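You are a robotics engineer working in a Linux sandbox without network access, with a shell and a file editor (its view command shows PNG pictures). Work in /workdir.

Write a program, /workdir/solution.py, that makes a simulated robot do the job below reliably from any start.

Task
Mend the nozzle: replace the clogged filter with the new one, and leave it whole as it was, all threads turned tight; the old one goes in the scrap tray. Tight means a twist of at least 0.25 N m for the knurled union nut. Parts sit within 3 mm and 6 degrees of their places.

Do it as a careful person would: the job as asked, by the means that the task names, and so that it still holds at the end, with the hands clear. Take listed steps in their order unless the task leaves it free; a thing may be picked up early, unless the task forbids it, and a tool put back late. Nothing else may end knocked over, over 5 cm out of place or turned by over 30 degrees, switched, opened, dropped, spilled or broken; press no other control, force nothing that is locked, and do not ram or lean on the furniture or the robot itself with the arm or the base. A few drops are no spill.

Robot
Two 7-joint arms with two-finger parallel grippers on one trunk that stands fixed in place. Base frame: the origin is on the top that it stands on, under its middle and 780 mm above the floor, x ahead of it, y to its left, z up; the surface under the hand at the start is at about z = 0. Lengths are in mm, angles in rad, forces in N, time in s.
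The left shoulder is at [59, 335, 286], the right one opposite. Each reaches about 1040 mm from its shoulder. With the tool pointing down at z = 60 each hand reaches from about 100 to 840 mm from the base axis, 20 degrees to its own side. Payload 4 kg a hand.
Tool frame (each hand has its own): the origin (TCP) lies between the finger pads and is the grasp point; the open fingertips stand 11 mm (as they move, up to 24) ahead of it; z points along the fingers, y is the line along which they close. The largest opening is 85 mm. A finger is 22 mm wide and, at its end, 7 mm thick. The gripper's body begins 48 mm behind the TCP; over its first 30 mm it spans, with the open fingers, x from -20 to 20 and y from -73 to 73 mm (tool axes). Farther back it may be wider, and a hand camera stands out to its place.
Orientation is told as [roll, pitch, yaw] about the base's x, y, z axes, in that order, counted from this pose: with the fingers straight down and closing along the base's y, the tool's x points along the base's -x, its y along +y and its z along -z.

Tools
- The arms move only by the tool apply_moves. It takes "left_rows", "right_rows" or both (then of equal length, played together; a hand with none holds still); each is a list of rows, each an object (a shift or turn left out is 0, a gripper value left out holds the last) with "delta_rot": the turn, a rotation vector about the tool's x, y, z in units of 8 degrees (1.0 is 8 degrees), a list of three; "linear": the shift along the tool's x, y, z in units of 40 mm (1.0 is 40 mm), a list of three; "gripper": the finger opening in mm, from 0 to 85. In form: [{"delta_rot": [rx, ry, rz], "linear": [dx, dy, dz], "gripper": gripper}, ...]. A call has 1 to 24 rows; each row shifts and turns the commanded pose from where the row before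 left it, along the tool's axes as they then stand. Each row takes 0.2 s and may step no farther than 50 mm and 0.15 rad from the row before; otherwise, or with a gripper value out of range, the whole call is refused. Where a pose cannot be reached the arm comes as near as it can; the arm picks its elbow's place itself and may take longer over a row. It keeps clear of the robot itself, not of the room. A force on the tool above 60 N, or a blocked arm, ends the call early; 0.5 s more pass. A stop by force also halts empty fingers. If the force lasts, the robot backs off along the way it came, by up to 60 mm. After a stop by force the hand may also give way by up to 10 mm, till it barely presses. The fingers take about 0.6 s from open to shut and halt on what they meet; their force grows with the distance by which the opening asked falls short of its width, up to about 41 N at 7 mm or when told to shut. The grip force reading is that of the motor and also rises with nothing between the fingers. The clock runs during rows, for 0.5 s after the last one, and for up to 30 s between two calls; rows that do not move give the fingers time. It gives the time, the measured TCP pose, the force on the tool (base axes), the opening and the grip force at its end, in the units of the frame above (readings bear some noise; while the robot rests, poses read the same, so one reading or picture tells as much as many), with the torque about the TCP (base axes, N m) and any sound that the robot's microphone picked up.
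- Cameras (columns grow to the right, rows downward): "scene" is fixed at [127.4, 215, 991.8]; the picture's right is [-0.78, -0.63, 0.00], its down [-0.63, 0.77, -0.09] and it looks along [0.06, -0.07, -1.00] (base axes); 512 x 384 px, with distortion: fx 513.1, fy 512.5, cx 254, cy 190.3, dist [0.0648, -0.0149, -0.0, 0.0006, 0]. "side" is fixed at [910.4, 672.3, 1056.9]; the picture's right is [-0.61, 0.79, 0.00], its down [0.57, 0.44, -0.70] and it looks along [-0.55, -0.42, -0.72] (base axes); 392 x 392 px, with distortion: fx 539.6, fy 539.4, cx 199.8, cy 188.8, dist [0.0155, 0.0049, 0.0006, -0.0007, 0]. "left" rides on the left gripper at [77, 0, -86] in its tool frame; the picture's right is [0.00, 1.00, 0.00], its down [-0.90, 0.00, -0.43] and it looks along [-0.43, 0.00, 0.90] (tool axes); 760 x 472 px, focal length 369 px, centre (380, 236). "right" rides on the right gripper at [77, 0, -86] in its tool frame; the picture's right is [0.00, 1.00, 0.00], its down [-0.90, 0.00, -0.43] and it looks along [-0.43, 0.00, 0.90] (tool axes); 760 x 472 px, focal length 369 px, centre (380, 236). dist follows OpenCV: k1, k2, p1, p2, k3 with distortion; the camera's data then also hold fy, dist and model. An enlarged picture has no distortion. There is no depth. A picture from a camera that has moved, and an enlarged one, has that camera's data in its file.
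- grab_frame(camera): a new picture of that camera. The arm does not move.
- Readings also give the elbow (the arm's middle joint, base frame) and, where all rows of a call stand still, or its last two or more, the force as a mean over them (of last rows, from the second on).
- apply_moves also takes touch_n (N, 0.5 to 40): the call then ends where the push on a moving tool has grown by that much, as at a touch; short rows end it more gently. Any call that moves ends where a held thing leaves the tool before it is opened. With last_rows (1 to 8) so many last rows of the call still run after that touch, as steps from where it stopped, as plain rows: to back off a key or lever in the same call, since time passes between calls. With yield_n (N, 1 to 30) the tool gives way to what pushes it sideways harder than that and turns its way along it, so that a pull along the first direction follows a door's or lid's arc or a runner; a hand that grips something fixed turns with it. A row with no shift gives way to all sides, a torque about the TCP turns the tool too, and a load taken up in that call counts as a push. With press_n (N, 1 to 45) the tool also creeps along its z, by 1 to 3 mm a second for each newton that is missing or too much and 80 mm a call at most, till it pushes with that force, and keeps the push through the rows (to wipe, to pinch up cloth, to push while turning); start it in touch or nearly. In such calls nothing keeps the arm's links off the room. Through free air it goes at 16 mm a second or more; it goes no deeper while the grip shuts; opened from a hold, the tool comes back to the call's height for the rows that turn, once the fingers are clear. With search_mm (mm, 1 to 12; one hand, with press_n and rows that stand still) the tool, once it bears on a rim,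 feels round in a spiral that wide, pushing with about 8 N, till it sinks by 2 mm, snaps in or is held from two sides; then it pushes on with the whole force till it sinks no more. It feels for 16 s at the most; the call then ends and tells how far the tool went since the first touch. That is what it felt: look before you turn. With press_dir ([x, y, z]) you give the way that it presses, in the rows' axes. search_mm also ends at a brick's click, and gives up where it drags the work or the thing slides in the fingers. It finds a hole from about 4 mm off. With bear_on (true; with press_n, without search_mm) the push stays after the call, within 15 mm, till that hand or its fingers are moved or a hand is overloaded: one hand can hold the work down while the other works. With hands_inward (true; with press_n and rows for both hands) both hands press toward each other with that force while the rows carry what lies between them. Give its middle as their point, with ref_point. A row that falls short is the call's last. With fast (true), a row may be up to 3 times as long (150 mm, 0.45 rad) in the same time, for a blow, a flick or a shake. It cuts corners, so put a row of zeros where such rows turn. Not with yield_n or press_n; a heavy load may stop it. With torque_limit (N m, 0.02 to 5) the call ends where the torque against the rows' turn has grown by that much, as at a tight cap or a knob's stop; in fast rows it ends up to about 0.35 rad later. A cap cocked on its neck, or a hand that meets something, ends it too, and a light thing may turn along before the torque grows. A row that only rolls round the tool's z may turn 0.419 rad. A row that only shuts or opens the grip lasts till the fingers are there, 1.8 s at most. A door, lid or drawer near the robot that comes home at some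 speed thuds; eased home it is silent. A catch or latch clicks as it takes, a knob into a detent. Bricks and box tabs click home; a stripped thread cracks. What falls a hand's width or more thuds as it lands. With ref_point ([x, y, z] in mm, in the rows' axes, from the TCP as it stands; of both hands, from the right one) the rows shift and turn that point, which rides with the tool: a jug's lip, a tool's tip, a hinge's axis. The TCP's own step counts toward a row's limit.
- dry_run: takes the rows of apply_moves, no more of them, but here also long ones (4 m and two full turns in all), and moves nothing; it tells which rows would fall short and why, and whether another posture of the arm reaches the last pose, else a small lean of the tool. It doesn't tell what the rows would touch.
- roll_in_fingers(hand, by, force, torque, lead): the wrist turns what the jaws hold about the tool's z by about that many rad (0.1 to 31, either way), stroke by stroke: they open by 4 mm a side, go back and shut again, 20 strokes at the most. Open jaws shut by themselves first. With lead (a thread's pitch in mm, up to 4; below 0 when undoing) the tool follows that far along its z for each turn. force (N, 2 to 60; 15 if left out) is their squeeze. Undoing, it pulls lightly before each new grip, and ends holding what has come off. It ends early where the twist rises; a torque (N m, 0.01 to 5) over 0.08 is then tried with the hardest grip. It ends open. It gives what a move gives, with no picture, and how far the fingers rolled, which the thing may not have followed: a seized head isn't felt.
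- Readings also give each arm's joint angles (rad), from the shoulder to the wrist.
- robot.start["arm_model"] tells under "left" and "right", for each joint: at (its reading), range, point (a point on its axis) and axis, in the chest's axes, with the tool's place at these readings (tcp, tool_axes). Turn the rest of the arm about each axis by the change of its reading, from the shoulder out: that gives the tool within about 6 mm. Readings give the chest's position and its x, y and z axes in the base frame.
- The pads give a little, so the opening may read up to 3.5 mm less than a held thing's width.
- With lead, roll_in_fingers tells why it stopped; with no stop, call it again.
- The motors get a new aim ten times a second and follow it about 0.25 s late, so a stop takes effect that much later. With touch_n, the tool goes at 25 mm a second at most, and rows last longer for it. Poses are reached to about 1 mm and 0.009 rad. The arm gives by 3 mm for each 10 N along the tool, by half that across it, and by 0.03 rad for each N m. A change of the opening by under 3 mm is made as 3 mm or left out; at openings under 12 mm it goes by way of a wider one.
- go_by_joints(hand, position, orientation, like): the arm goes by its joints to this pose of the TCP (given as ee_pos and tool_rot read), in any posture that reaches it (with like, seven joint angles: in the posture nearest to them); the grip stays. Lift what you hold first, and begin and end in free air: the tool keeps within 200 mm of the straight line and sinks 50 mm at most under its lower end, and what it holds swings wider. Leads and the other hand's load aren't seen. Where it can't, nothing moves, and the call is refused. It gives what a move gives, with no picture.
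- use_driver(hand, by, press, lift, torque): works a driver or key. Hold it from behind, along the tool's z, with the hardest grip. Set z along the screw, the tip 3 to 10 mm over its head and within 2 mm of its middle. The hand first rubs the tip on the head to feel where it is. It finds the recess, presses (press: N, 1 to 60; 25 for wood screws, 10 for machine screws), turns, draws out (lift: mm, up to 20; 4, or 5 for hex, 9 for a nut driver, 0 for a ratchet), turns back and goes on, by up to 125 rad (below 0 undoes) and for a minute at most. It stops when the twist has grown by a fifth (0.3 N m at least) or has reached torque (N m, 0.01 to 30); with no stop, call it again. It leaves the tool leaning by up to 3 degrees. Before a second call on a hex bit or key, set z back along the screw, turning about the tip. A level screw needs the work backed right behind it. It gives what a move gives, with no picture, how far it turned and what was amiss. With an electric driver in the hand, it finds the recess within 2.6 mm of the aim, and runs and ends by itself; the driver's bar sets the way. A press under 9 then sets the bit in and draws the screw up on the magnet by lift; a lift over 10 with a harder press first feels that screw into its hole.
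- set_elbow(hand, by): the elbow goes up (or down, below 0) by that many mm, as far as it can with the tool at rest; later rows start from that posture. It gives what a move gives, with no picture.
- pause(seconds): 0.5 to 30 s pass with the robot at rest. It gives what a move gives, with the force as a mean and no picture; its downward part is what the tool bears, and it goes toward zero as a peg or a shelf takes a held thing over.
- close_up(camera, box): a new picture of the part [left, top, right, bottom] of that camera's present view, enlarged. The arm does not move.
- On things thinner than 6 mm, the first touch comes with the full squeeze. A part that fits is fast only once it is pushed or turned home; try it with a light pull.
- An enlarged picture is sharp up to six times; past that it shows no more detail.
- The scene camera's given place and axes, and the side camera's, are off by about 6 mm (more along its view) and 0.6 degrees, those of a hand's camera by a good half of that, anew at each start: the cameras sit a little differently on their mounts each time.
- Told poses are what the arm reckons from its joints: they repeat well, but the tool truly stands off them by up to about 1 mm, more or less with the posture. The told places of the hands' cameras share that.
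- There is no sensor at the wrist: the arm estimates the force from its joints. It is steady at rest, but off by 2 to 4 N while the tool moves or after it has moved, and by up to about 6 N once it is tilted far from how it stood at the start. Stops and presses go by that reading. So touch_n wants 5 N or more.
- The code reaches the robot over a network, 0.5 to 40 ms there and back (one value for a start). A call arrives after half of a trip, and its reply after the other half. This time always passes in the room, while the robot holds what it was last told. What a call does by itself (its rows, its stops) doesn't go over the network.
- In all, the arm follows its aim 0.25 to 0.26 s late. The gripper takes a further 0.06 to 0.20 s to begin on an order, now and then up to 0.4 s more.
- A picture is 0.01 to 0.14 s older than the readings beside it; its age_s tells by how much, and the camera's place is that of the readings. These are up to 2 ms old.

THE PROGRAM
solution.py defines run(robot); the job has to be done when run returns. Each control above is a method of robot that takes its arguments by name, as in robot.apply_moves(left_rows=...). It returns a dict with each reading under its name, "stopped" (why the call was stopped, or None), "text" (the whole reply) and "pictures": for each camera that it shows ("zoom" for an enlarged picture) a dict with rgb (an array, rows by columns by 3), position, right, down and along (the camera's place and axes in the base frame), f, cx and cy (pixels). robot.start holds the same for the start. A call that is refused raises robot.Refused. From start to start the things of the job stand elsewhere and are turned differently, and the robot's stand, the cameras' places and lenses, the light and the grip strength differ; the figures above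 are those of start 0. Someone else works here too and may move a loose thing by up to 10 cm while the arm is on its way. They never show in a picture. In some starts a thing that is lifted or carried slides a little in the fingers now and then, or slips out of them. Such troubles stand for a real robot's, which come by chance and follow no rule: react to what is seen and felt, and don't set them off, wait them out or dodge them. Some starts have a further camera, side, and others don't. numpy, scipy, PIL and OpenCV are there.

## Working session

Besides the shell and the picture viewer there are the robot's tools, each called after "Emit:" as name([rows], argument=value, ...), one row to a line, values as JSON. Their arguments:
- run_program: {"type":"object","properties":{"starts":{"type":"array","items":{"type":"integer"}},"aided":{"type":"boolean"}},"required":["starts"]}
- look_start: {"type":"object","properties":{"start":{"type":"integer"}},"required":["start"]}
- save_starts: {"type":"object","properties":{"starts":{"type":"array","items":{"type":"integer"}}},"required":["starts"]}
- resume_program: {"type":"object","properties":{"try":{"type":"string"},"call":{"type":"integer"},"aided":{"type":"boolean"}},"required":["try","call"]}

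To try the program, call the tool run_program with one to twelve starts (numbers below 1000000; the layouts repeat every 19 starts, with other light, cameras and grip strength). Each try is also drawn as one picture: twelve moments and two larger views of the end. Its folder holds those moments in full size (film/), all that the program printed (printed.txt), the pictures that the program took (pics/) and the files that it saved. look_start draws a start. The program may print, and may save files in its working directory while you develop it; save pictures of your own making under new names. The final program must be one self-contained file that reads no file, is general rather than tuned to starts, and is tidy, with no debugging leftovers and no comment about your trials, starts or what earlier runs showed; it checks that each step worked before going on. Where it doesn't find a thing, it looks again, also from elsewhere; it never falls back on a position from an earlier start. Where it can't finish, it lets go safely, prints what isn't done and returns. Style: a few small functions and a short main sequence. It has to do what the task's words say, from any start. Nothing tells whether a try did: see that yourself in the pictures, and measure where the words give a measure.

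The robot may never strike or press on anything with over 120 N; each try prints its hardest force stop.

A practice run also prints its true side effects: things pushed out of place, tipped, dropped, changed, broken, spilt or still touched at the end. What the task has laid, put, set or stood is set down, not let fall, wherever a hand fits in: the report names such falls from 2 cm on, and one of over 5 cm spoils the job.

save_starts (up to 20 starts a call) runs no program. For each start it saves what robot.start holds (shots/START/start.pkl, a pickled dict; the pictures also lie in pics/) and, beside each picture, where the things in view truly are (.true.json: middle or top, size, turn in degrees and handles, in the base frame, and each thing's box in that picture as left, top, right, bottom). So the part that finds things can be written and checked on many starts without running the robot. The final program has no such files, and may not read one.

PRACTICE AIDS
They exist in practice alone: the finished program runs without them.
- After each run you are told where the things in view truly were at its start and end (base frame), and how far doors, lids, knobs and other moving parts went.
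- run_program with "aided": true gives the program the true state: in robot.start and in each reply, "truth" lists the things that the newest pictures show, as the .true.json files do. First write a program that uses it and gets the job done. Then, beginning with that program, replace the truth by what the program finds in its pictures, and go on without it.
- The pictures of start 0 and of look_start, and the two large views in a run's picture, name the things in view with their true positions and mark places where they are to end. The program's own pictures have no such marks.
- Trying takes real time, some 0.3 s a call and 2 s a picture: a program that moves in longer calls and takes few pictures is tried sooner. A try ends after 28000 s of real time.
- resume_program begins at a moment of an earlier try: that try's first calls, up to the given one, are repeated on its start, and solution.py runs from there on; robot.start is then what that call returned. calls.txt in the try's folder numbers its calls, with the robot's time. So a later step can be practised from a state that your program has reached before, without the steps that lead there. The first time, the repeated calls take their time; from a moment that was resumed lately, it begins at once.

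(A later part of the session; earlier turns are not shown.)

```bash
cd /workdir && ls && wc -l src/*.py && cat src/a_geometry.py src/b_vision.py
```

```text
dev
pics
runs
shots
solution.py
src
src_013
start0
  111 src/a_geometry.py
  227 src/b_vision.py
  165 src/c_hand.py
  183 src/d_bench.py
  383 src/e_job.py
   62 src/z_dev.py
 1131 total
"""Replace the clogged filter of a nozzle that stands in its holder.

Things are found by laying their shapes over the pictures of the hands' cameras, and are looked at
again before each grasp and after each step. Lengths are in mm, angles in rad, and poses are 4 x 4
matrices in the base frame.
"""
import re

import cv2
import numpy as np
from scipy import ndimage
from scipy.optimize import least_squares
from scipy.spatial.transform import Rotation

UP = np.array([0.0, 0.0, 1.0])


class Failed(Exception):
    """The step cannot be done."""


    """Something is not as expected, and the step has to begin anew."""


# ---------------------------------------------------------------- geometry

def wrap(angle):
    return (angle + np.pi) % (2 * np.pi) - np.pi


def along(bearing):
    return np.array([np.cos(bearing), np.sin(bearing), 0.0])


def bearing_of(vector):
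    return np.arctan2(vector[1], vector[0])


def at_height(point, z):
    return np.array([point[0], point[1], z], float)


def apart(a, b):
    """The level distance between points."""
    return np.linalg.norm((a - b)[..., :2], axis=-1)


def turned(vector):
    return cv2.Rodrigues(np.array(vector, float))[0]


def frame(pos=(0, 0, 0), axes=np.eye(3)):
    pose = np.eye(4)
    pose[:3, :3], pose[:3, 3] = axes, pos
    return pose


def origin(pose):
    return pose[:3, 3]


def placed(pose, points):
    return points @ pose[:3, :3].T + origin(pose)


def local(pose, points):
    return (points - origin(pose)) @ pose[:3, :3]


def raised(pose, by):
    return frame(by * UP) @ pose


def nudged(pose, change, axes=np.eye(3)):
    """The pose shifted along, and turned about, these axes."""
    return frame(origin(pose) + axes @ change[:3], turned(axes @ change[3:]) @ pose[:3, :3])


def yawed(pose, angles):
    return [nudged(pose, [0, 0, 0, 0, 0, angle]) for angle in angles]


def grid(reach, pitch, first=(1, 0, 0), second=(0, 1, 0)):
    steps = np.arange(-reach, reach + 0.01, pitch)
    return np.array([a * np.array(first) + b * np.array(second) for a in steps for b in steps])


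def tool_axes(heading, lean):
    """Tool axes with the camera towards `heading` and the wrist leaning by the level vector `lean`."""
    return turned([-lean[1], lean[0], 0]) @ turned(heading * UP) @ np.diag([1.0, -1.0, -1.0])


def tilted(heading, tilt):
    """Tool axes whose closing line stays level, so that the pads fit an upright part."""
    return tool_axes(heading, tilt * along(heading))


def heading_and_lean(pose):
    lean = slope_of(-pose[:3, 2]) * along(bearing_of(-pose[:3, 2]))
    return bearing_of(turned([lean[1], -lean[0], 0]) @ pose[:3, 0]), lean


def slope_of(direction):
    """The angle between a direction and the vertical."""
    return np.arccos(np.clip(direction[2], -1, 1))


def fingertip(opening):
    """How far the fingertips stand ahead of the TCP."""
    return np.interp(opening, [0, 16, 24, 46, 60, 85], [24, 23.6, 23.2, 20.7, 18, 11])


# ---------------------------------------------------------------- seeing

def segment(a, b):
    """Points along a straight edge, each with the edge's direction."""
    length = np.linalg.norm(b - a)
    return [(a + (b - a) * s / length, (b - a) / length) for s in np.arange(1.0, length - 0.5, 1.5)]


class Block:
    """A box that stands square to its thing's axes."""

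    def __init__(self, length, width, bottom, top, at=(0, 0)):
        self.half = np.array([length, width, top - bottom]) / 2
        self.centre = at_height(at, (bottom + top) / 2)

    def contains(self, points):
        return (np.abs(points - self.centre) < self.half - 0.1).all(-1)

    def edges(self, eye):
        corners = np.array(list(np.ndindex(2, 2, 2))) * 2 - 1
        return [edge for a in corners for b in corners if (b >= a).all() and (b - a).sum() == 2
                for edge in segment(self.centre + a * self.half, self.centre + b * self.half)]


class Lathe:
    """A round body, given by the (radius, height) corners of its profile; one corner makes a ring."""

    def __init__(self, *corners, at=(0, 0), base=0):
        self.corners, self.foot = corners, at_height(at, base)

    def contains(self, points):
        x, y, z = np.moveaxis(points - self.foot, -1, 0)
        radii, heights = np.transpose(self.corners)
        return np.hypot(x, y) < np.interp(z, heights, radii, left=0, right=0) - 0.1

    def edges(self, eye):
        eye = eye - self.foot
        found = [(self.foot + r * along(b) + z * UP, along(b + np.pi / 2))
                 for r, z in self.corners for b in np.arange(0, 2 * np.pi, min(0.4, 1.5 / r))]
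        for (r0, z0), (r1, z1) in zip(self.corners, self.corners[1:]):
            graze = (r0 + (r1 - r0) / (z1 - z0) * (eye[2] - z0)) / np.hypot(*eye[:2])
            for side in (-1, 1) if abs(graze) < 1 else ():
                out = along(bearing_of(eye) + side * np.arccos(graze))
                found += segment(self.foot + r0 * out + z0 * UP, self.foot + r1 * out + z1 * UP)
        return found


def sample(image, pixels):
    flat = pixels.reshape(-1, pixels.shape[-2], 2).astype(np.float32)
    values = cv2.remap(image, flat, None, cv2.INTER_LINEAR, borderMode=cv2.BORDER_REPLICATE)
    return values.reshape(*pixels.shape[:-1], -1)


class View:
    """A picture of a hand's camera, and the means to lay a shape (a list of solids) over it."""

    def __init__(self, picture, tool, mount, opening):
        self.camera, self.tool, self.opening = tool @ mount, tool, opening
        self.focal, self.centre = picture['f'], np.array([picture['cx'], picture['cy']]) - 0.5
        self.rgb = picture['rgb'].astype(np.float32)
        self.size = np.array(self.rgb.shape[1::-1])

    def pixels(self, points):
        seen = local(self.camera, points)
        return self.centre + self.focal * seen[..., :2] / np.maximum(seen[..., 2:], 1)

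    def scale(self, point):
        """Pixels for each mm at this point."""
        return self.focal / max(local(self.camera, point)[2], 50)

    def tones(self, blur):
        """Brightness and two hues, all logarithmic, so that their differences hold in any light."""
        red, green, blue = np.log(cv2.GaussianBlur(self.rgb, (0, 0), blur) + 15).transpose(2, 0, 1)
        return np.dstack([(red + green + blue) / 3, 1.5 * (red - blue), red + blue - 2 * green])

    def shows(self, points, shape=(), pose=np.eye(4)):
        """Which points lie in the picture, hidden neither by the shape nor by the fingers."""
        rays = origin(self.camera) - points
        steps = np.r_[0.6, 1.5, np.arange(3, 150, 2.5)][:, None, None] * rays / np.linalg.norm(rays, axis=1)[:, None]
        x, y, z = np.moveaxis(local(self.tool, origin(self.camera) - steps), -1, 0)
        back, gap = fingertip(self.opening) + 2 - z, abs(y) - self.opening / 2
        hidden = (abs(x) < 13 + 0.12 * back) & (back > 0) & (gap > -1) & (gap < 12 + 0.7 * back)
        in_front = local(pose, points + steps)
        for solid in shape:
            hidden |= solid.contains(in_front)
        pixels = self.pixels(points)
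        return ~hidden.any(0) & (pixels > 4).all(1) & (pixels < self.size - 5).all(1)

    def outline(self, shape, pose):
        """The edge points of a shape that this view shows, and their directions, in the shape's frame."""
        eye = local(pose, origin(self.camera))
        edges = np.array([edge for solid in shape for edge in solid.edges(eye)])
        return edges[self.shows(placed(pose, edges[:, 0]), shape, pose)].transpose(1, 0, 2)

    def traced(self, outline, pose):
        """The outline's pixels, and the unit normals across it."""
        pixels = self.pixels(placed(pose, outline[0]))
        run_on = self.pixels(placed(pose, outline[0] + 0.1 * outline[1])) - pixels
        return pixels, run_on[:, ::-1] * [-1, 1] / (np.linalg.norm(run_on, axis=1)[:, None] + 1e-9)

    def search(self, shape, poses, shifts):
        """The pose, among these under each of these shifts, whose outline lies best on the picture's edges."""
        pitch = np.linalg.norm(shifts[1] - shifts[0]) * self.scale(origin(poses[0]))
        blur = max(0.8, 0.25 * pitch)
        dy, dx = np.gradient(self.tones(blur) * blur, axis=(0, 1))
        xx, xy, yy = (dx * dx).sum(2), (dx * dy).sum(2), (dy * dy).sum(2)
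        field = np.dstack([xx - yy, 2 * xy]) / (xx + yy + 0.03 ** 2)[..., None]
        field = cv2.GaussianBlur(field, (0, 0), max(0.6, 0.35 * pitch))
        best, top = poses[0], -1
        for pose in poses:
            outline = self.outline(shape, pose)[:, ::2]
            if outline.shape[1] > 8:
                nx, ny = self.traced(outline, pose)[1].T
                met = sample(field, self.pixels(placed(pose, outline[0]) + shifts[:, None]))
                scores = (met[..., 0] * (nx * nx - ny * ny) + met[..., 1] * 2 * nx * ny).mean(1)
                if scores.max() > top:
                    best, top = frame(shifts[scores.argmax()]) @ pose, scores.max()
        return best

    def fit(self, shape, start, slack, axes=np.eye(3), above=-np.inf):
        """Draw the shape onto the picture's edges; gives its pose and the share of its outline that was met.

        `slack` holds the shifts along, and the turns about, `axes` that the first pose may be off by.
        Only what lies `above` that height of the shape counts for the share.
        """
        slack, change, pose = np.array(slack) + 1e-6, np.zeros(6), start
        scale = self.scale(origin(start))
        grain = max(0.8, 0.25 * scale)
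        tones = self.tones(grain)
        for spreads in ((2.5, 1.8, 1.2), (0.8, 0.6, 0.5), (0.5,)):
            outline = self.outline(shape, pose)
            counted = outline[0, :, 2] > above
            if counted.sum() < 25:
                return pose, 0.0
            for spread in spreads:
                pixels, normals = self.traced(outline, pose)
                offsets, clear = nearest_edges(tones, pixels, normals, max(spread * scale, 0.7), grain)
                tried = [self.traced(outline, nudged(start, change + step, axes))[0] for step in np.eye(6) * 1e-4]
                slopes = ((tried - pixels) * normals).sum(2) * 1e4
                weighed = slopes * clear / (0.8 * scale) ** 2
                change += np.linalg.solve(weighed @ slopes.T + np.diag(slack ** -2),
                                          weighed @ offsets - change / slack ** 2)
                pose = nudged(start, change, axes)
        return pose, float(clear[counted].mean())


def nearest_edges(tones, pixels, normals, spread, grain):
    """How far across an outline, in pixels, the likeliest edge lies at each point, and how clear it is."""
    offsets = np.arange(-3 * spread - 2 * grain, 3 * spread + 2 * grain, grain / 3)
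    lines = pixels[:, None] + offsets[:, None] * normals[:, None]
    beside = grain * normals[:, None, ::-1] * [-1, 1]
    profiles = sum(sample(tones, lines + k * beside) for k in (-1.5, 0, 1.5)) / 3
    slope = np.linalg.norm(profiles[:, 6:] - profiles[:, :-6], axis=2)
    before, here, after = slope[:, :-2], slope[:, 1:-1], slope[:, 2:]
    summits = offsets[4:-4] + grain / 6 * (after - before) / np.maximum(2 * here - before - after, 1e-6)
    clear = np.where((here >= before) & (here > after), here ** 2 / (here ** 2 + 0.06 ** 2), 0)
    clear *= np.exp(-0.5 * (offsets[4:-4] / spread) ** 2)
    best = np.arange(len(pixels)), clear.argmax(1)
    return np.where(clear[best] > 0, summits[best], 0), clear[best]


class Chart:
    """The strip of bench in front of the robot, as one view shows it from above."""
    PITCH = 4.0
    CELLS = np.moveaxis(np.mgrid[40:500:PITCH, -340:840:PITCH, 0:1][..., 0], 0, -1)

    def __init__(self, view):
        self.view, self.tones = view, view.tones(1.2)
        self.shown = np.array([view.shows(row) for row in self.CELLS])
        self.table = np.median(sample(self.tones, view.pixels(self.CELLS))[self.shown], axis=0)
        bare = (abs(self.layer(0) + [0.1, 0, 0]) < [0.55, 0.2, 0.12]).all(2) & self.shown
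        bare = np.pad(ndimage.median_filter(bare, 3), 1)
        self.room = ndimage.distance_transform_edt(bare, self.PITCH)[1:-1, 1:-1]

    def layer(self, height):
        """How the tones at this height differ from the table's."""
        return sample(self.tones, self.view.pixels(self.CELLS + height * UP)) - self.table

    def room_at(self, point):
        """How far round this point the table is bare."""
        cell = np.clip((point - self.CELLS[0, 0])[:2] / self.PITCH, 0, np.array(self.room.shape) - 1)
        return self.room[tuple(cell.round().astype(int))]

    def patches(self, tone, size, height):
        """Poses of an oblong patch of this tone, the likeliest first."""
        like = (abs(self.layer(height) - tone) < [0.6, 0.12 + 0.25 * abs(tone[1]), 0.25]).all(2)
        like = np.where(self.shown, like, 0.6)
        yaws, scores = np.arange(0, np.pi, 0.15), []
        for pose in yawed(frame(), yaws):
            outside = (abs(local(pose, grid(25 * self.PITCH, self.PITCH)))[:, :2] - np.divide(size, 2)).max(1)
            within, around = outside < 0, (outside > 2) & (outside < 16)
            scores.append(cv2.filter2D(like, -1, (within / within.sum() - around / around.sum()).reshape(51, 51)))
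        yaw = yaws[np.argmax(scores, axis=0)]
        return [frame(self.CELLS[at], turned(yaw[at] * UP)) for at in peaks(np.max(scores, axis=0), size[0] // 3, 0.35)]

    def changes(self, earlier):
        """Places that look different than on an earlier chart."""
        changed = (np.linalg.norm(self.layer(12) - earlier.layer(12), axis=2) > 0.25) & self.shown & earlier.shown
        return [self.CELLS[at] + 12 * UP for at in peaks(ndimage.gaussian_filter(1.0 * changed, 2), 11, 0.4)]


def peaks(score, width, least):
    """The indices of a map's peaks, the highest first."""
    found = np.argwhere((score == ndimage.maximum_filter(score, width)) & (score > least))
    return sorted(map(tuple, found), key=lambda at: -score[at])


def mount_error(views, poses):
    """How a camera sits off its told place, from what several views make of one thing on the table.

    Gives the correction, the thing's true pose, and the largest disagreement that is left.
    """
    corners = np.array(list(np.ndindex(2, 2, 2))) * [80, 60, 80] - [40, 30, -16]
    seen = [local(view.camera, placed(pose, corners)) for view, pose in zip(views, poses)]

    def unpacked(x):
        return nudged(np.eye(4), x[:6]), frame(at_height(x[6:8], 0), turned(x[8] * UP))

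    def misfit(x):
        error, thing = unpacked(x)
        gaps = [local(view.camera @ error, placed(thing, corners)) - s for view, s in zip(views, seen)]
        return np.r_[np.ravel(np.array(gaps) * [1, 1, 0.5]), x[:6] / [3, 3, 4, 0.005, 0.005, 0.005]]

    solved = least_squares(misfit, np.r_[np.zeros(6), poses[0][:2, 3], bearing_of(poses[0][:3, 0])])
    return *unpacked(solved.x), np.abs(solved.fun[:-6]).max()
```

```bash
cd /workdir && cat src/c_hand.py src/d_bench.py
```

```text
# ---------------------------------------------------------------- moving

WRIST = 310.0               # from the TCP back to the wrist's centre
REACH = (258.0, 722.0)      # usable distances from shoulder to wrist
OVERHEAD = 150.0            # the wrist keeps this far from straight above the shoulder
CRUISE = 175.0              # an empty hand at this height passes over the nozzle
BALLS = np.array([(77, 0, -90), (55, 25, -165), (55, -25, -165), (0, 45, -60), (0, -45, -60), (0, 0, -110),
                  (0, 0, -210), (0, 0, -WRIST)], float)
RADII = np.array([26, 35, 35, 26, 26, 42, 48, 55], float)   # with BALLS, the bulk of camera, gripper and wrist


class Hand:
    """One arm with its gripper and camera: its readings, its reach and its moves."""

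    def __init__(self, robot, side):
        self.robot, self.side = robot, side
        models, chest = robot.start['arm_model'], np.array(robot.start['chest position'])
        self.shoulder = at_height(chest + models[side]['point'][0], chest[2])
        self.posts = np.array([chest] + [chest + model['point'][0] for model in models.values()])
        self.roll_sign = -np.sign(np.dot(models[side]['axis'][6], np.array(models[side]['tool_axes'])[2]))
        self.read(robot.start)
        self.aim = self.pose
        self.lens = robot.start['pictures'][side]
        camera = frame(self.lens['position'], np.transpose([self.lens[k] for k in ('right', 'down', 'along')]))
        self.mount, self.calibrated = np.linalg.inv(self.pose) @ camera, False

    def read(self, reply):
        def value(name):
            return np.array(reply[f'{self.side}_{name}'], float)
        axes = Rotation.from_euler('xyz', value('tool_rot')).as_matrix() @ np.diag([-1.0, 1.0, -1.0])
        self.pose, self.opening = frame(value('ee_pos'), axes), float(value('opening'))
        self.twist, self.rolled = value('wrist_torque')[2], self.roll_sign * value('joint angles')[6]

    def look(self, point=None, reach=None):
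        """A view of all that the camera sees, or an enlarged one of what lies within `reach` of a point."""
        if point is None:
            picture = self.robot.grab_frame(camera=self.side)['pictures'][self.side]
        else:
            whole = View(self.lens, self.pose, self.mount, self.opening)
            middle, half = np.clip(whole.pixels(point), 0, whole.size), reach * whole.scale(point)
            box = np.clip([middle - half, middle + half], 0, whole.size).astype(int)
            picture = self.robot.close_up(camera=self.side, box=box.ravel().tolist())['pictures']['zoom']
        return View(picture, self.pose, self.mount, self.opening)

    def arm(self, pose):
        """From the shoulder to the wrist."""
        return origin(pose) - WRIST * pose[:3, 2] - self.shoulder

    def roll(self, pose):
        """How far the last joint stands from its middle in this pose."""
        return wrap(heading_and_lean(pose)[0] - bearing_of(self.arm(pose)))

    def margin(self, pose):
        """The room, in mm, that a pose leaves to the arm's limits and to the robot's own posts."""
        arm, balls = self.arm(pose), placed(pose, BALLS)
        gaps = apart(balls[:, None], self.posts).min(1) - RADII - np.interp(balls[:, 2], [150, 220], [52, 66])
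        return min(np.linalg.norm(arm) - REACH[0], REACH[1] - np.linalg.norm(arm), np.hypot(*arm[:2]) - OVERHEAD,
                   100 * (2.95 - abs(self.roll(pose))), gaps.min())

    def line(self, start, end, step=45.0, turn=0.14):
        """Poses along a straight way; the hand rolls the way round that its last joint allows."""
        (h0, lean0), (_, lean1) = heading_and_lean(start), heading_and_lean(end)
        near = bearing_of(self.arm(start)) + (self.rolled if np.allclose(start[:3, :3], self.aim[:3, :3]) else 0)
        h0, h1 = near + wrap(h0 - near), bearing_of(self.arm(end)) + self.roll(end)
        if np.allclose(start[:3, :3], end[:3, :3], atol=0.05):
            h1 = h0 + wrap(h1 - h0)
        shift, swing = origin(end) - origin(start), abs(h1 - h0) + np.linalg.norm(lean1 - lean0)
        count = int(max(np.linalg.norm(shift) / step, swing / turn)) + 1
        return [frame(origin(start) + s * shift, tool_axes(h0 + s * (h1 - h0), lean0 + s * (lean1 - lean0)))
                for s in np.arange(1, count + 1) / count]

    def within_reach(self, pose):
        """The pose, shifted level as far as it takes to bring the wrist within the arm's reach."""
        arm = self.arm(pose)
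        level, limits = np.hypot(*arm[:2]), np.sqrt(np.maximum(np.square(REACH) - arm[2] ** 2, OVERHEAD ** 2))
        return frame((np.clip(level, *limits) - level) * along(bearing_of(arm))) @ pose

    def way(self, pose, height, step=45.0, turn=0.14):
        """Poses that lead up to `height`, across and round the shoulder, and down to the pose."""
        first, last = [self.within_reach(raised(p, max(0, height - p[2, 3]))) for p in (self.aim, pose)]
        nearest = min(self.line(first, last), key=lambda p: np.hypot(*self.arm(p)[:2]))
        poses = [self.aim]
        for end in first, self.within_reach(nearest), last, pose:
            if not np.allclose(end, poses[-1], atol=1e-4):
                poses += self.line(poses[-1], end, step, turn)
        return poses[1:]

    def rows(self, poses):
        steps = [np.linalg.inv(a) @ b for a, b in zip([self.aim] + poses, poses)]
        return [{'linear': (origin(step) / 40).round(6).tolist(),
                 'delta_rot': (Rotation.from_matrix(step[:3, :3]).as_rotvec(degrees=True) / 8).round(6).tolist()}
                for step in steps]

    def reachable(self, poses):
        """Ask the robot which of these poses it would reach, one after the other."""
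        lead = self.way(poses[0], CRUISE, step=400, turn=1.5)[:-1]
        text = self.robot.dry_run(**{f'{self.side}_rows': self.rows(lead + poses)})['text']
        short = re.search(r'fall short: row ([\d, ]+)', text)
        rows = [int(number) for number in re.findall(r'\d+', short.group(1))] if short else []
        return ~np.isin(len(lead) + 1 + np.arange(len(poses)), rows)

    def follow(self, poses, opening=None, **options):
        """Go through the poses; gives why the move was stopped, or None."""
        for first in range(0, len(poses), 24):
            rows = self.rows(poses[first:first + 24])
            if opening is not None:
                rows[0]['gripper'] = float(opening)
            reply = self.robot.apply_moves(**{f'{self.side}_rows': rows}, **options)
            self.read(reply)
            self.aim = self.pose if reply['stopped'] else poses[first + len(rows) - 1]
            if reply['stopped']:
                return reply['stopped']
        return None

    def move(self, pose, step=45.0, **options):
        return self.follow(self.line(self.aim, pose, step), **options)

    def grip(self, opening):
        self.read(self.robot.apply_moves(**{f'{self.side}_rows': [{'gripper': float(opening)}]}))

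    def grips(self, width):
        return abs(self.opening - width) < 4

    def settle(self, pose, within=0.8):
        """In free air, take out what is left between the measured pose and the wanted one."""
        for _ in range(3):
            off = (origin(pose) - origin(self.pose)) * [1, 1, 0.6]
            if np.linalg.norm(off) < within and np.allclose(pose[:3, :3], self.pose[:3, :3], atol=0.016 * within):
                return
            self.aim = self.pose
            if np.linalg.norm(off) > 15 + within:
                break
            self.move(pose)
        if np.linalg.norm(origin(pose) - origin(self.pose)) > 2 + within:
            raise Again(f'the {self.side} hand did not get to {origin(pose).round()}')

    def travel(self, pose, height=CRUISE, opening=None, step=45.0):
        self.follow(self.way(pose, height, step), opening)
        self.settle(pose, within=4)

    def lower(self, pose, beyond=0.0):
        """Go down to a pose, and that much farther, unless something is touched; gives how high above it that was."""
        for _ in range(2):
            self.move(raised(pose, -beyond), touch_n=7)
            if self.pose[2, 3] - pose[2, 3] < 2.5:
                break
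        return self.pose[2, 3] - pose[2, 3]

    def withdraw(self, opening, by):
        self.grip(opening)
        self.move(raised(self.aim, by))

    def stand_aside(self):
        bearing = 0.9 if self.side == 'left' else -0.15
        pos = at_height(self.shoulder + 340 * along(bearing), 300)
        if np.linalg.norm(origin(self.pose) - pos) > 30:
            self.travel(frame(pos, tilted(bearing + np.clip(self.rolled, -1.6, 1.6), 0)), height=260)

    def lookouts(self, point):
        """Poses from which the camera overlooks the bench round a point, the easiest first."""
        poses = [frame(axes=tilted(bearing_of(point - self.shoulder), tilt)) for tilt in np.arange(0.1, -0.75, -0.1)]
        poses = [frame(point - placed(pose @ self.mount, 480 * UP)) @ pose for pose in poses]
        return sorted((pose for pose in poses if self.margin(pose) > 0), key=lambda pose: -min(self.margin(pose), 60))


# ---------------------------------------------------------------- the things

HOLDER = ([Block(120, 90, 0, 16), Lathe((15.6, 48), (15.6, 64)), Lathe((9.4, 64))]
          + [Block(44, 13.6, 16, 28.3, at=(0, y)) for y in (-25.1, 25.1)]
          + [Lathe((3.8, 29.2), at=(x, y)) for x in (-13, 13) for y in (-25, 25)])
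STAND = [Block(60, 50, 0, 14), Lathe((8.8, 14))]
TRAY = [Block(109, 79, 27, 28)]
NUT_SEATED = 54.0               # the height of the nut's foot when it is tight
NUT_WIDTH = 45.0
THREAD, LEAD = 8.0, 1 / np.pi   # the thread's length, and its rise for each radian
CLUTTER = 65.0                  # the height allowed for other things in the strip where the work is done
CLEAR = 28.0                # a carried part passes this far over things, since it may slide down in the fingers
STRIP, MACHINES = 400.0, 200.0  # where that strip ends, and the height allowed for what stands beyond it
SEEN, FOUND = 0.45, 0.55        # the share of an outline to be met where a thing is expected, and elsewhere
ON_TABLE = (9, 9, 0.3, 0.002, 0.002, 0.1)
NEAR_TABLE = (9, 9, 5, 0.01, 0.01, 0.1)
FALLEN = (9, 9, 1, 0.04, 0.04, 0.1)


def filter_shape(base):
    return [Lathe((8, 1), (8, 42), (5, 46), base=base)]


def tip_shape(base):
    return [Lathe((12, 22), (12, 42), (4.5, 55), (1.2, 57), base=base)]


def nut_shape(base):
    return [Lathe((23, 0), (22, 22), base=base), Lathe((12.75, 22), base=base)]


def toppled(bearing):
    """The axes of a round part that lies with its top towards `bearing`."""
    return turned(bearing * UP) @ turned([0, np.pi / 2, 0])


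class Seat:
    """Something that a part can stand in; without a shape, the spot where a part was set down or has fallen."""

    def __init__(self, name, shape=(), tone=None, size=(50, 50), floor=0, rim=0, pose=None, level=True):
        self.name, self.shape, self.tone, self.size = name, list(shape), tone, size
        self.floor, self.rim, self.pose, self.level = floor, rim, pose, level

    def lying(self):
        return slope_of(self.pose[:3, 2]) > 1


class Part:
    """A round part, which the fingers hold no lower than `waist` above its foot; a nut may hang below that."""

    def __init__(self, name, shape, width, length, waist, seat, hang=0):
        self.name, self.shape, self.seat = name, shape, seat
        self.width, self.length, self.waist, self.hang = width, length, waist, hang

    def whole(self, standing=False):
        return self.shape(0) + (nut_shape(0 if standing else -self.hang) if self.hang else [])


class Bench:
    """What is known of the things of the job, and how pictures bring it up to date."""

    def __init__(self):
        self.holder = Seat('nozzle holder', HOLDER, tone=(-0.14, -0.57, 0.09), size=(120, 90), floor=48, rim=64)
        self.stand = Seat('filter stand', STAND, tone=(0.8, -0.29, 0.0), size=(60, 50), floor=4, rim=14)
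        self.tray = Seat('scrap tray', TRAY, tone=(0.1, 1.35, 0.17), size=(110, 80), floor=4, rim=28)
        self.tip = Part('nozzle tip', tip_shape, width=24, length=57, waist=23.5, seat=self.holder, hang=10)
        self.old = Part('clogged filter', filter_shape, width=16, length=46, waist=21, seat=self.holder)
        self.new = Part('new filter', filter_shape, width=16, length=46, waist=21, seat=self.stand)
        self.nut_rise, self.chart = 0.0, None

    def parts_in(self, seat):
        return [part for part in (self.tip, self.old, self.new) if part.seat is seat]

    def base(self, part, seat):
        """The height of a part's foot in a seat."""
        return seat.rim if part is self.tip else seat.floor

    def top(self, seat, without=None):
        return max([seat.rim] + [self.base(p, seat) + p.length for p in self.parts_in(seat) if p is not without])

    def lift(self, part, seat):
        """How far a part has to rise to be well clear of its seat."""
        return self.top(seat, without=part) - self.base(part, seat) + part.hang + CLEAR

    def sites(self, part, seat, lying=False):
        """The poses that a round part may be taken to have in a seat; only the tray takes a lying one."""
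        if seat.lying():
            return [frame(origin(seat.pose), toppled(bearing_of(seat.pose[:3, 2])))]
        foot = at_height(origin(seat.pose), self.base(part, seat)) if seat.level else origin(seat.pose)
        lay = frame((-28, 0, part.width / 2), toppled(0)) if lying and seat is self.tray else frame()
        return [pose @ lay for pose in yawed(frame(foot), np.radians(range(0, 360, 15)))]

    def shape(self, seat):
        """A seat's shape with all that stands in it."""
        if not seat.shape:
            return self.parts_in(seat)[0].whole(standing=True)
        solids = [solid for part in self.parts_in(seat) for solid in part.shape(self.base(part, seat))]
        return seat.shape + solids + (nut_shape(NUT_SEATED + self.nut_rise) if self.tip.seat is seat else [])

    def headroom(self, pose):
        """The room, in mm, between the bulk of a hand and the table, the nozzle and the machines."""
        balls = placed(pose, BALLS)
        nozzle = np.maximum(balls[:, 2] - self.top(self.holder), apart(balls, origin(self.holder.pose)) - 18)
        machines = max(balls[-1, 2] - MACHINES, STRIP - balls[-1, 0]) - RADII[-1]
        return min((np.minimum(balls[:, 2] - 5, nozzle) - RADII).min(), machines)

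    def crowding(self, pose):
        """How far, in mm, the bulk of a hand comes into the room allowed for other things."""
        balls = placed(pose, BALLS)
        low = np.any([apart(balls, origin(seat.pose)) < seat.size[1] + 25 for seat in (self.holder, self.stand)], 0)
        room = np.maximum(balls[:, 2] - np.where(low, 30, CLUTTER), [self.chart.room_at(b) for b in balls])
        return max(0, (RADII - room).max())

    def ground(self, point):
        """The height of what a fallen part rests on at this place: the table, a plate, a clamp or the nozzle's rim."""
        foot = at_height(point, -2) + grid(5, 5)
        return max((level for level in (15, 28, self.holder.rim) for seat in (self.holder, self.stand)
                    for solid in seat.shape if solid.contains(local(seat.pose, foot + level * UP)).any()), default=0)

    def free_spots(self):
        """Bare places on the table that are out of the way of the work, the nearest to the nozzle first."""
        cells, room = self.chart.CELLS[::3, ::3], self.chart.room[::3, ::3]
        gaps = np.array([apart(cells, origin(seat.pose)) for seat in (self.holder, self.stand, self.tray)])
        good = (room > 42) & (gaps.min(0) > 115) & (cells[..., 0] < STRIP - 80)
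        return cells[good][np.argsort((gaps[0] - 2 * np.minimum(room, 65))[good])]

    def sight(self, hand, seat, guess, least=SEEN):
        """Look closely for a seat near a pose, and note where it is; gives the view, or None if it isn't there."""
        if seat.level:
            guess = frame(at_height(origin(guess), 0), turned(bearing_of(guess[:3, 0]) * UP))
        slack = FALLEN if not seat.level else ON_TABLE if hand.calibrated else NEAR_TABLE
        view, shape = hand.look(placed(guess, self.top(seat) / 2 * UP), 28 + 0.3 * seat.size[0]), self.shape(seat)
        poses = yawed(guess, np.linspace(-0.24, 0.24, 7))
        pose, share = view.fit(shape, view.search(shape, poses, grid(20, 2)), slack)
        if share < least:
            return None
        seat.pose = pose
        return view

    def fit_fallen(self, view, part, point):
        """The pose of a part that stands or lies where a view shows a point, and the share of its outline met."""
        fits, shape, ray = [(None, 0)], part.whole(standing=True), point - origin(view.camera)
        postures = [(level, part.length / 2, [np.eye(3)]) for level in (0, 15, self.holder.rim)]
        postures += [(level, part.width / 2, [toppled(way + b) for b in np.arange(0, np.pi, 0.175)])
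                     for level in (0, 15) for way in (0, np.pi) if part is not self.tip]
        for level, rise, turns in postures:
            middle = point + ray * (level + rise - point[2]) / ray[2]
            poses = [frame(middle, axes) @ frame(-part.length / 2 * UP) for axes in turns]
            pose, share = view.fit(shape, view.search(shape, poses, grid(24, 2)), FALLEN)
            if self.ground(placed(pose, part.length / 2 * UP)) == level:
                fits.append((pose, share))
        return max(fits, key=lambda fit: fit[1])

    def fit_held(self, view, part, expected):
        """The pose of a part between the fingers, and the share of its outline that was met."""
        shape, axes, pads = part.whole(), view.tool[:3, :3], frame(placed(view.tool, 13 * UP))
        swung = [nudged(pads, [0, 0, 0, 0, angle, 0], axes) @ np.linalg.inv(pads) @ expected
                 for angle in np.linspace(-0.36, 0.36, 13)]
        slid = view.search(shape, swung, grid(16, 1, axes[:, 0], axes[:, 2]) + 7 * axes[:, 2])
        still = view.fit(shape, expected, (0.7, 0.7, 1.5, 0.01, 0.02, 0.01), axes)
        moved = view.fit(shape, slid, (4, 0.7, 4, 0.01, 0.1, 0.01), axes)
        return moved if moved[1] > still[1] + 0.05 else still

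    def shows_seated(self, view, part):
        """Whether a view of its seat shows the part: its head, or in the tray a patch that is not the tray's hue."""
        seat = part.seat
        if seat is self.tray:
            floor = placed(seat.pose, grid(28, 2, first=(1.5, 0, 0)) + 12 * UP)
            hues = sample(view.tones(1.5), view.pixels(floor[view.shows(floor)]))[:, 1]
            return (hues < np.median(hues) - 0.6).mean() > 0.03
        foot, play = raised(seat.pose, self.base(part, seat)), (0.3, 0.3, 0.1, 0, 0, 0)
        return not seat.shape or view.fit(part.shape(0), foot, play, above=part.length - 20)[1] > SEEN

    def measure_nut(self, view):
        """Note how far the nut stands above its seat."""
        shape = nut_shape(NUT_SEATED)
        pose = view.search(shape, [self.holder.pose], np.arange(-1, THREAD + 3)[:, None] * UP)
        pose, share = view.fit(shape, pose, (0.05, 0.05, 3, 0, 0, 0))
        if share < 0.33:
            raise Again('the nut was not seen')
        self.nut_rise = float(np.clip(pose[2, 3] - self.holder.pose[2, 3], 0, THREAD))
```

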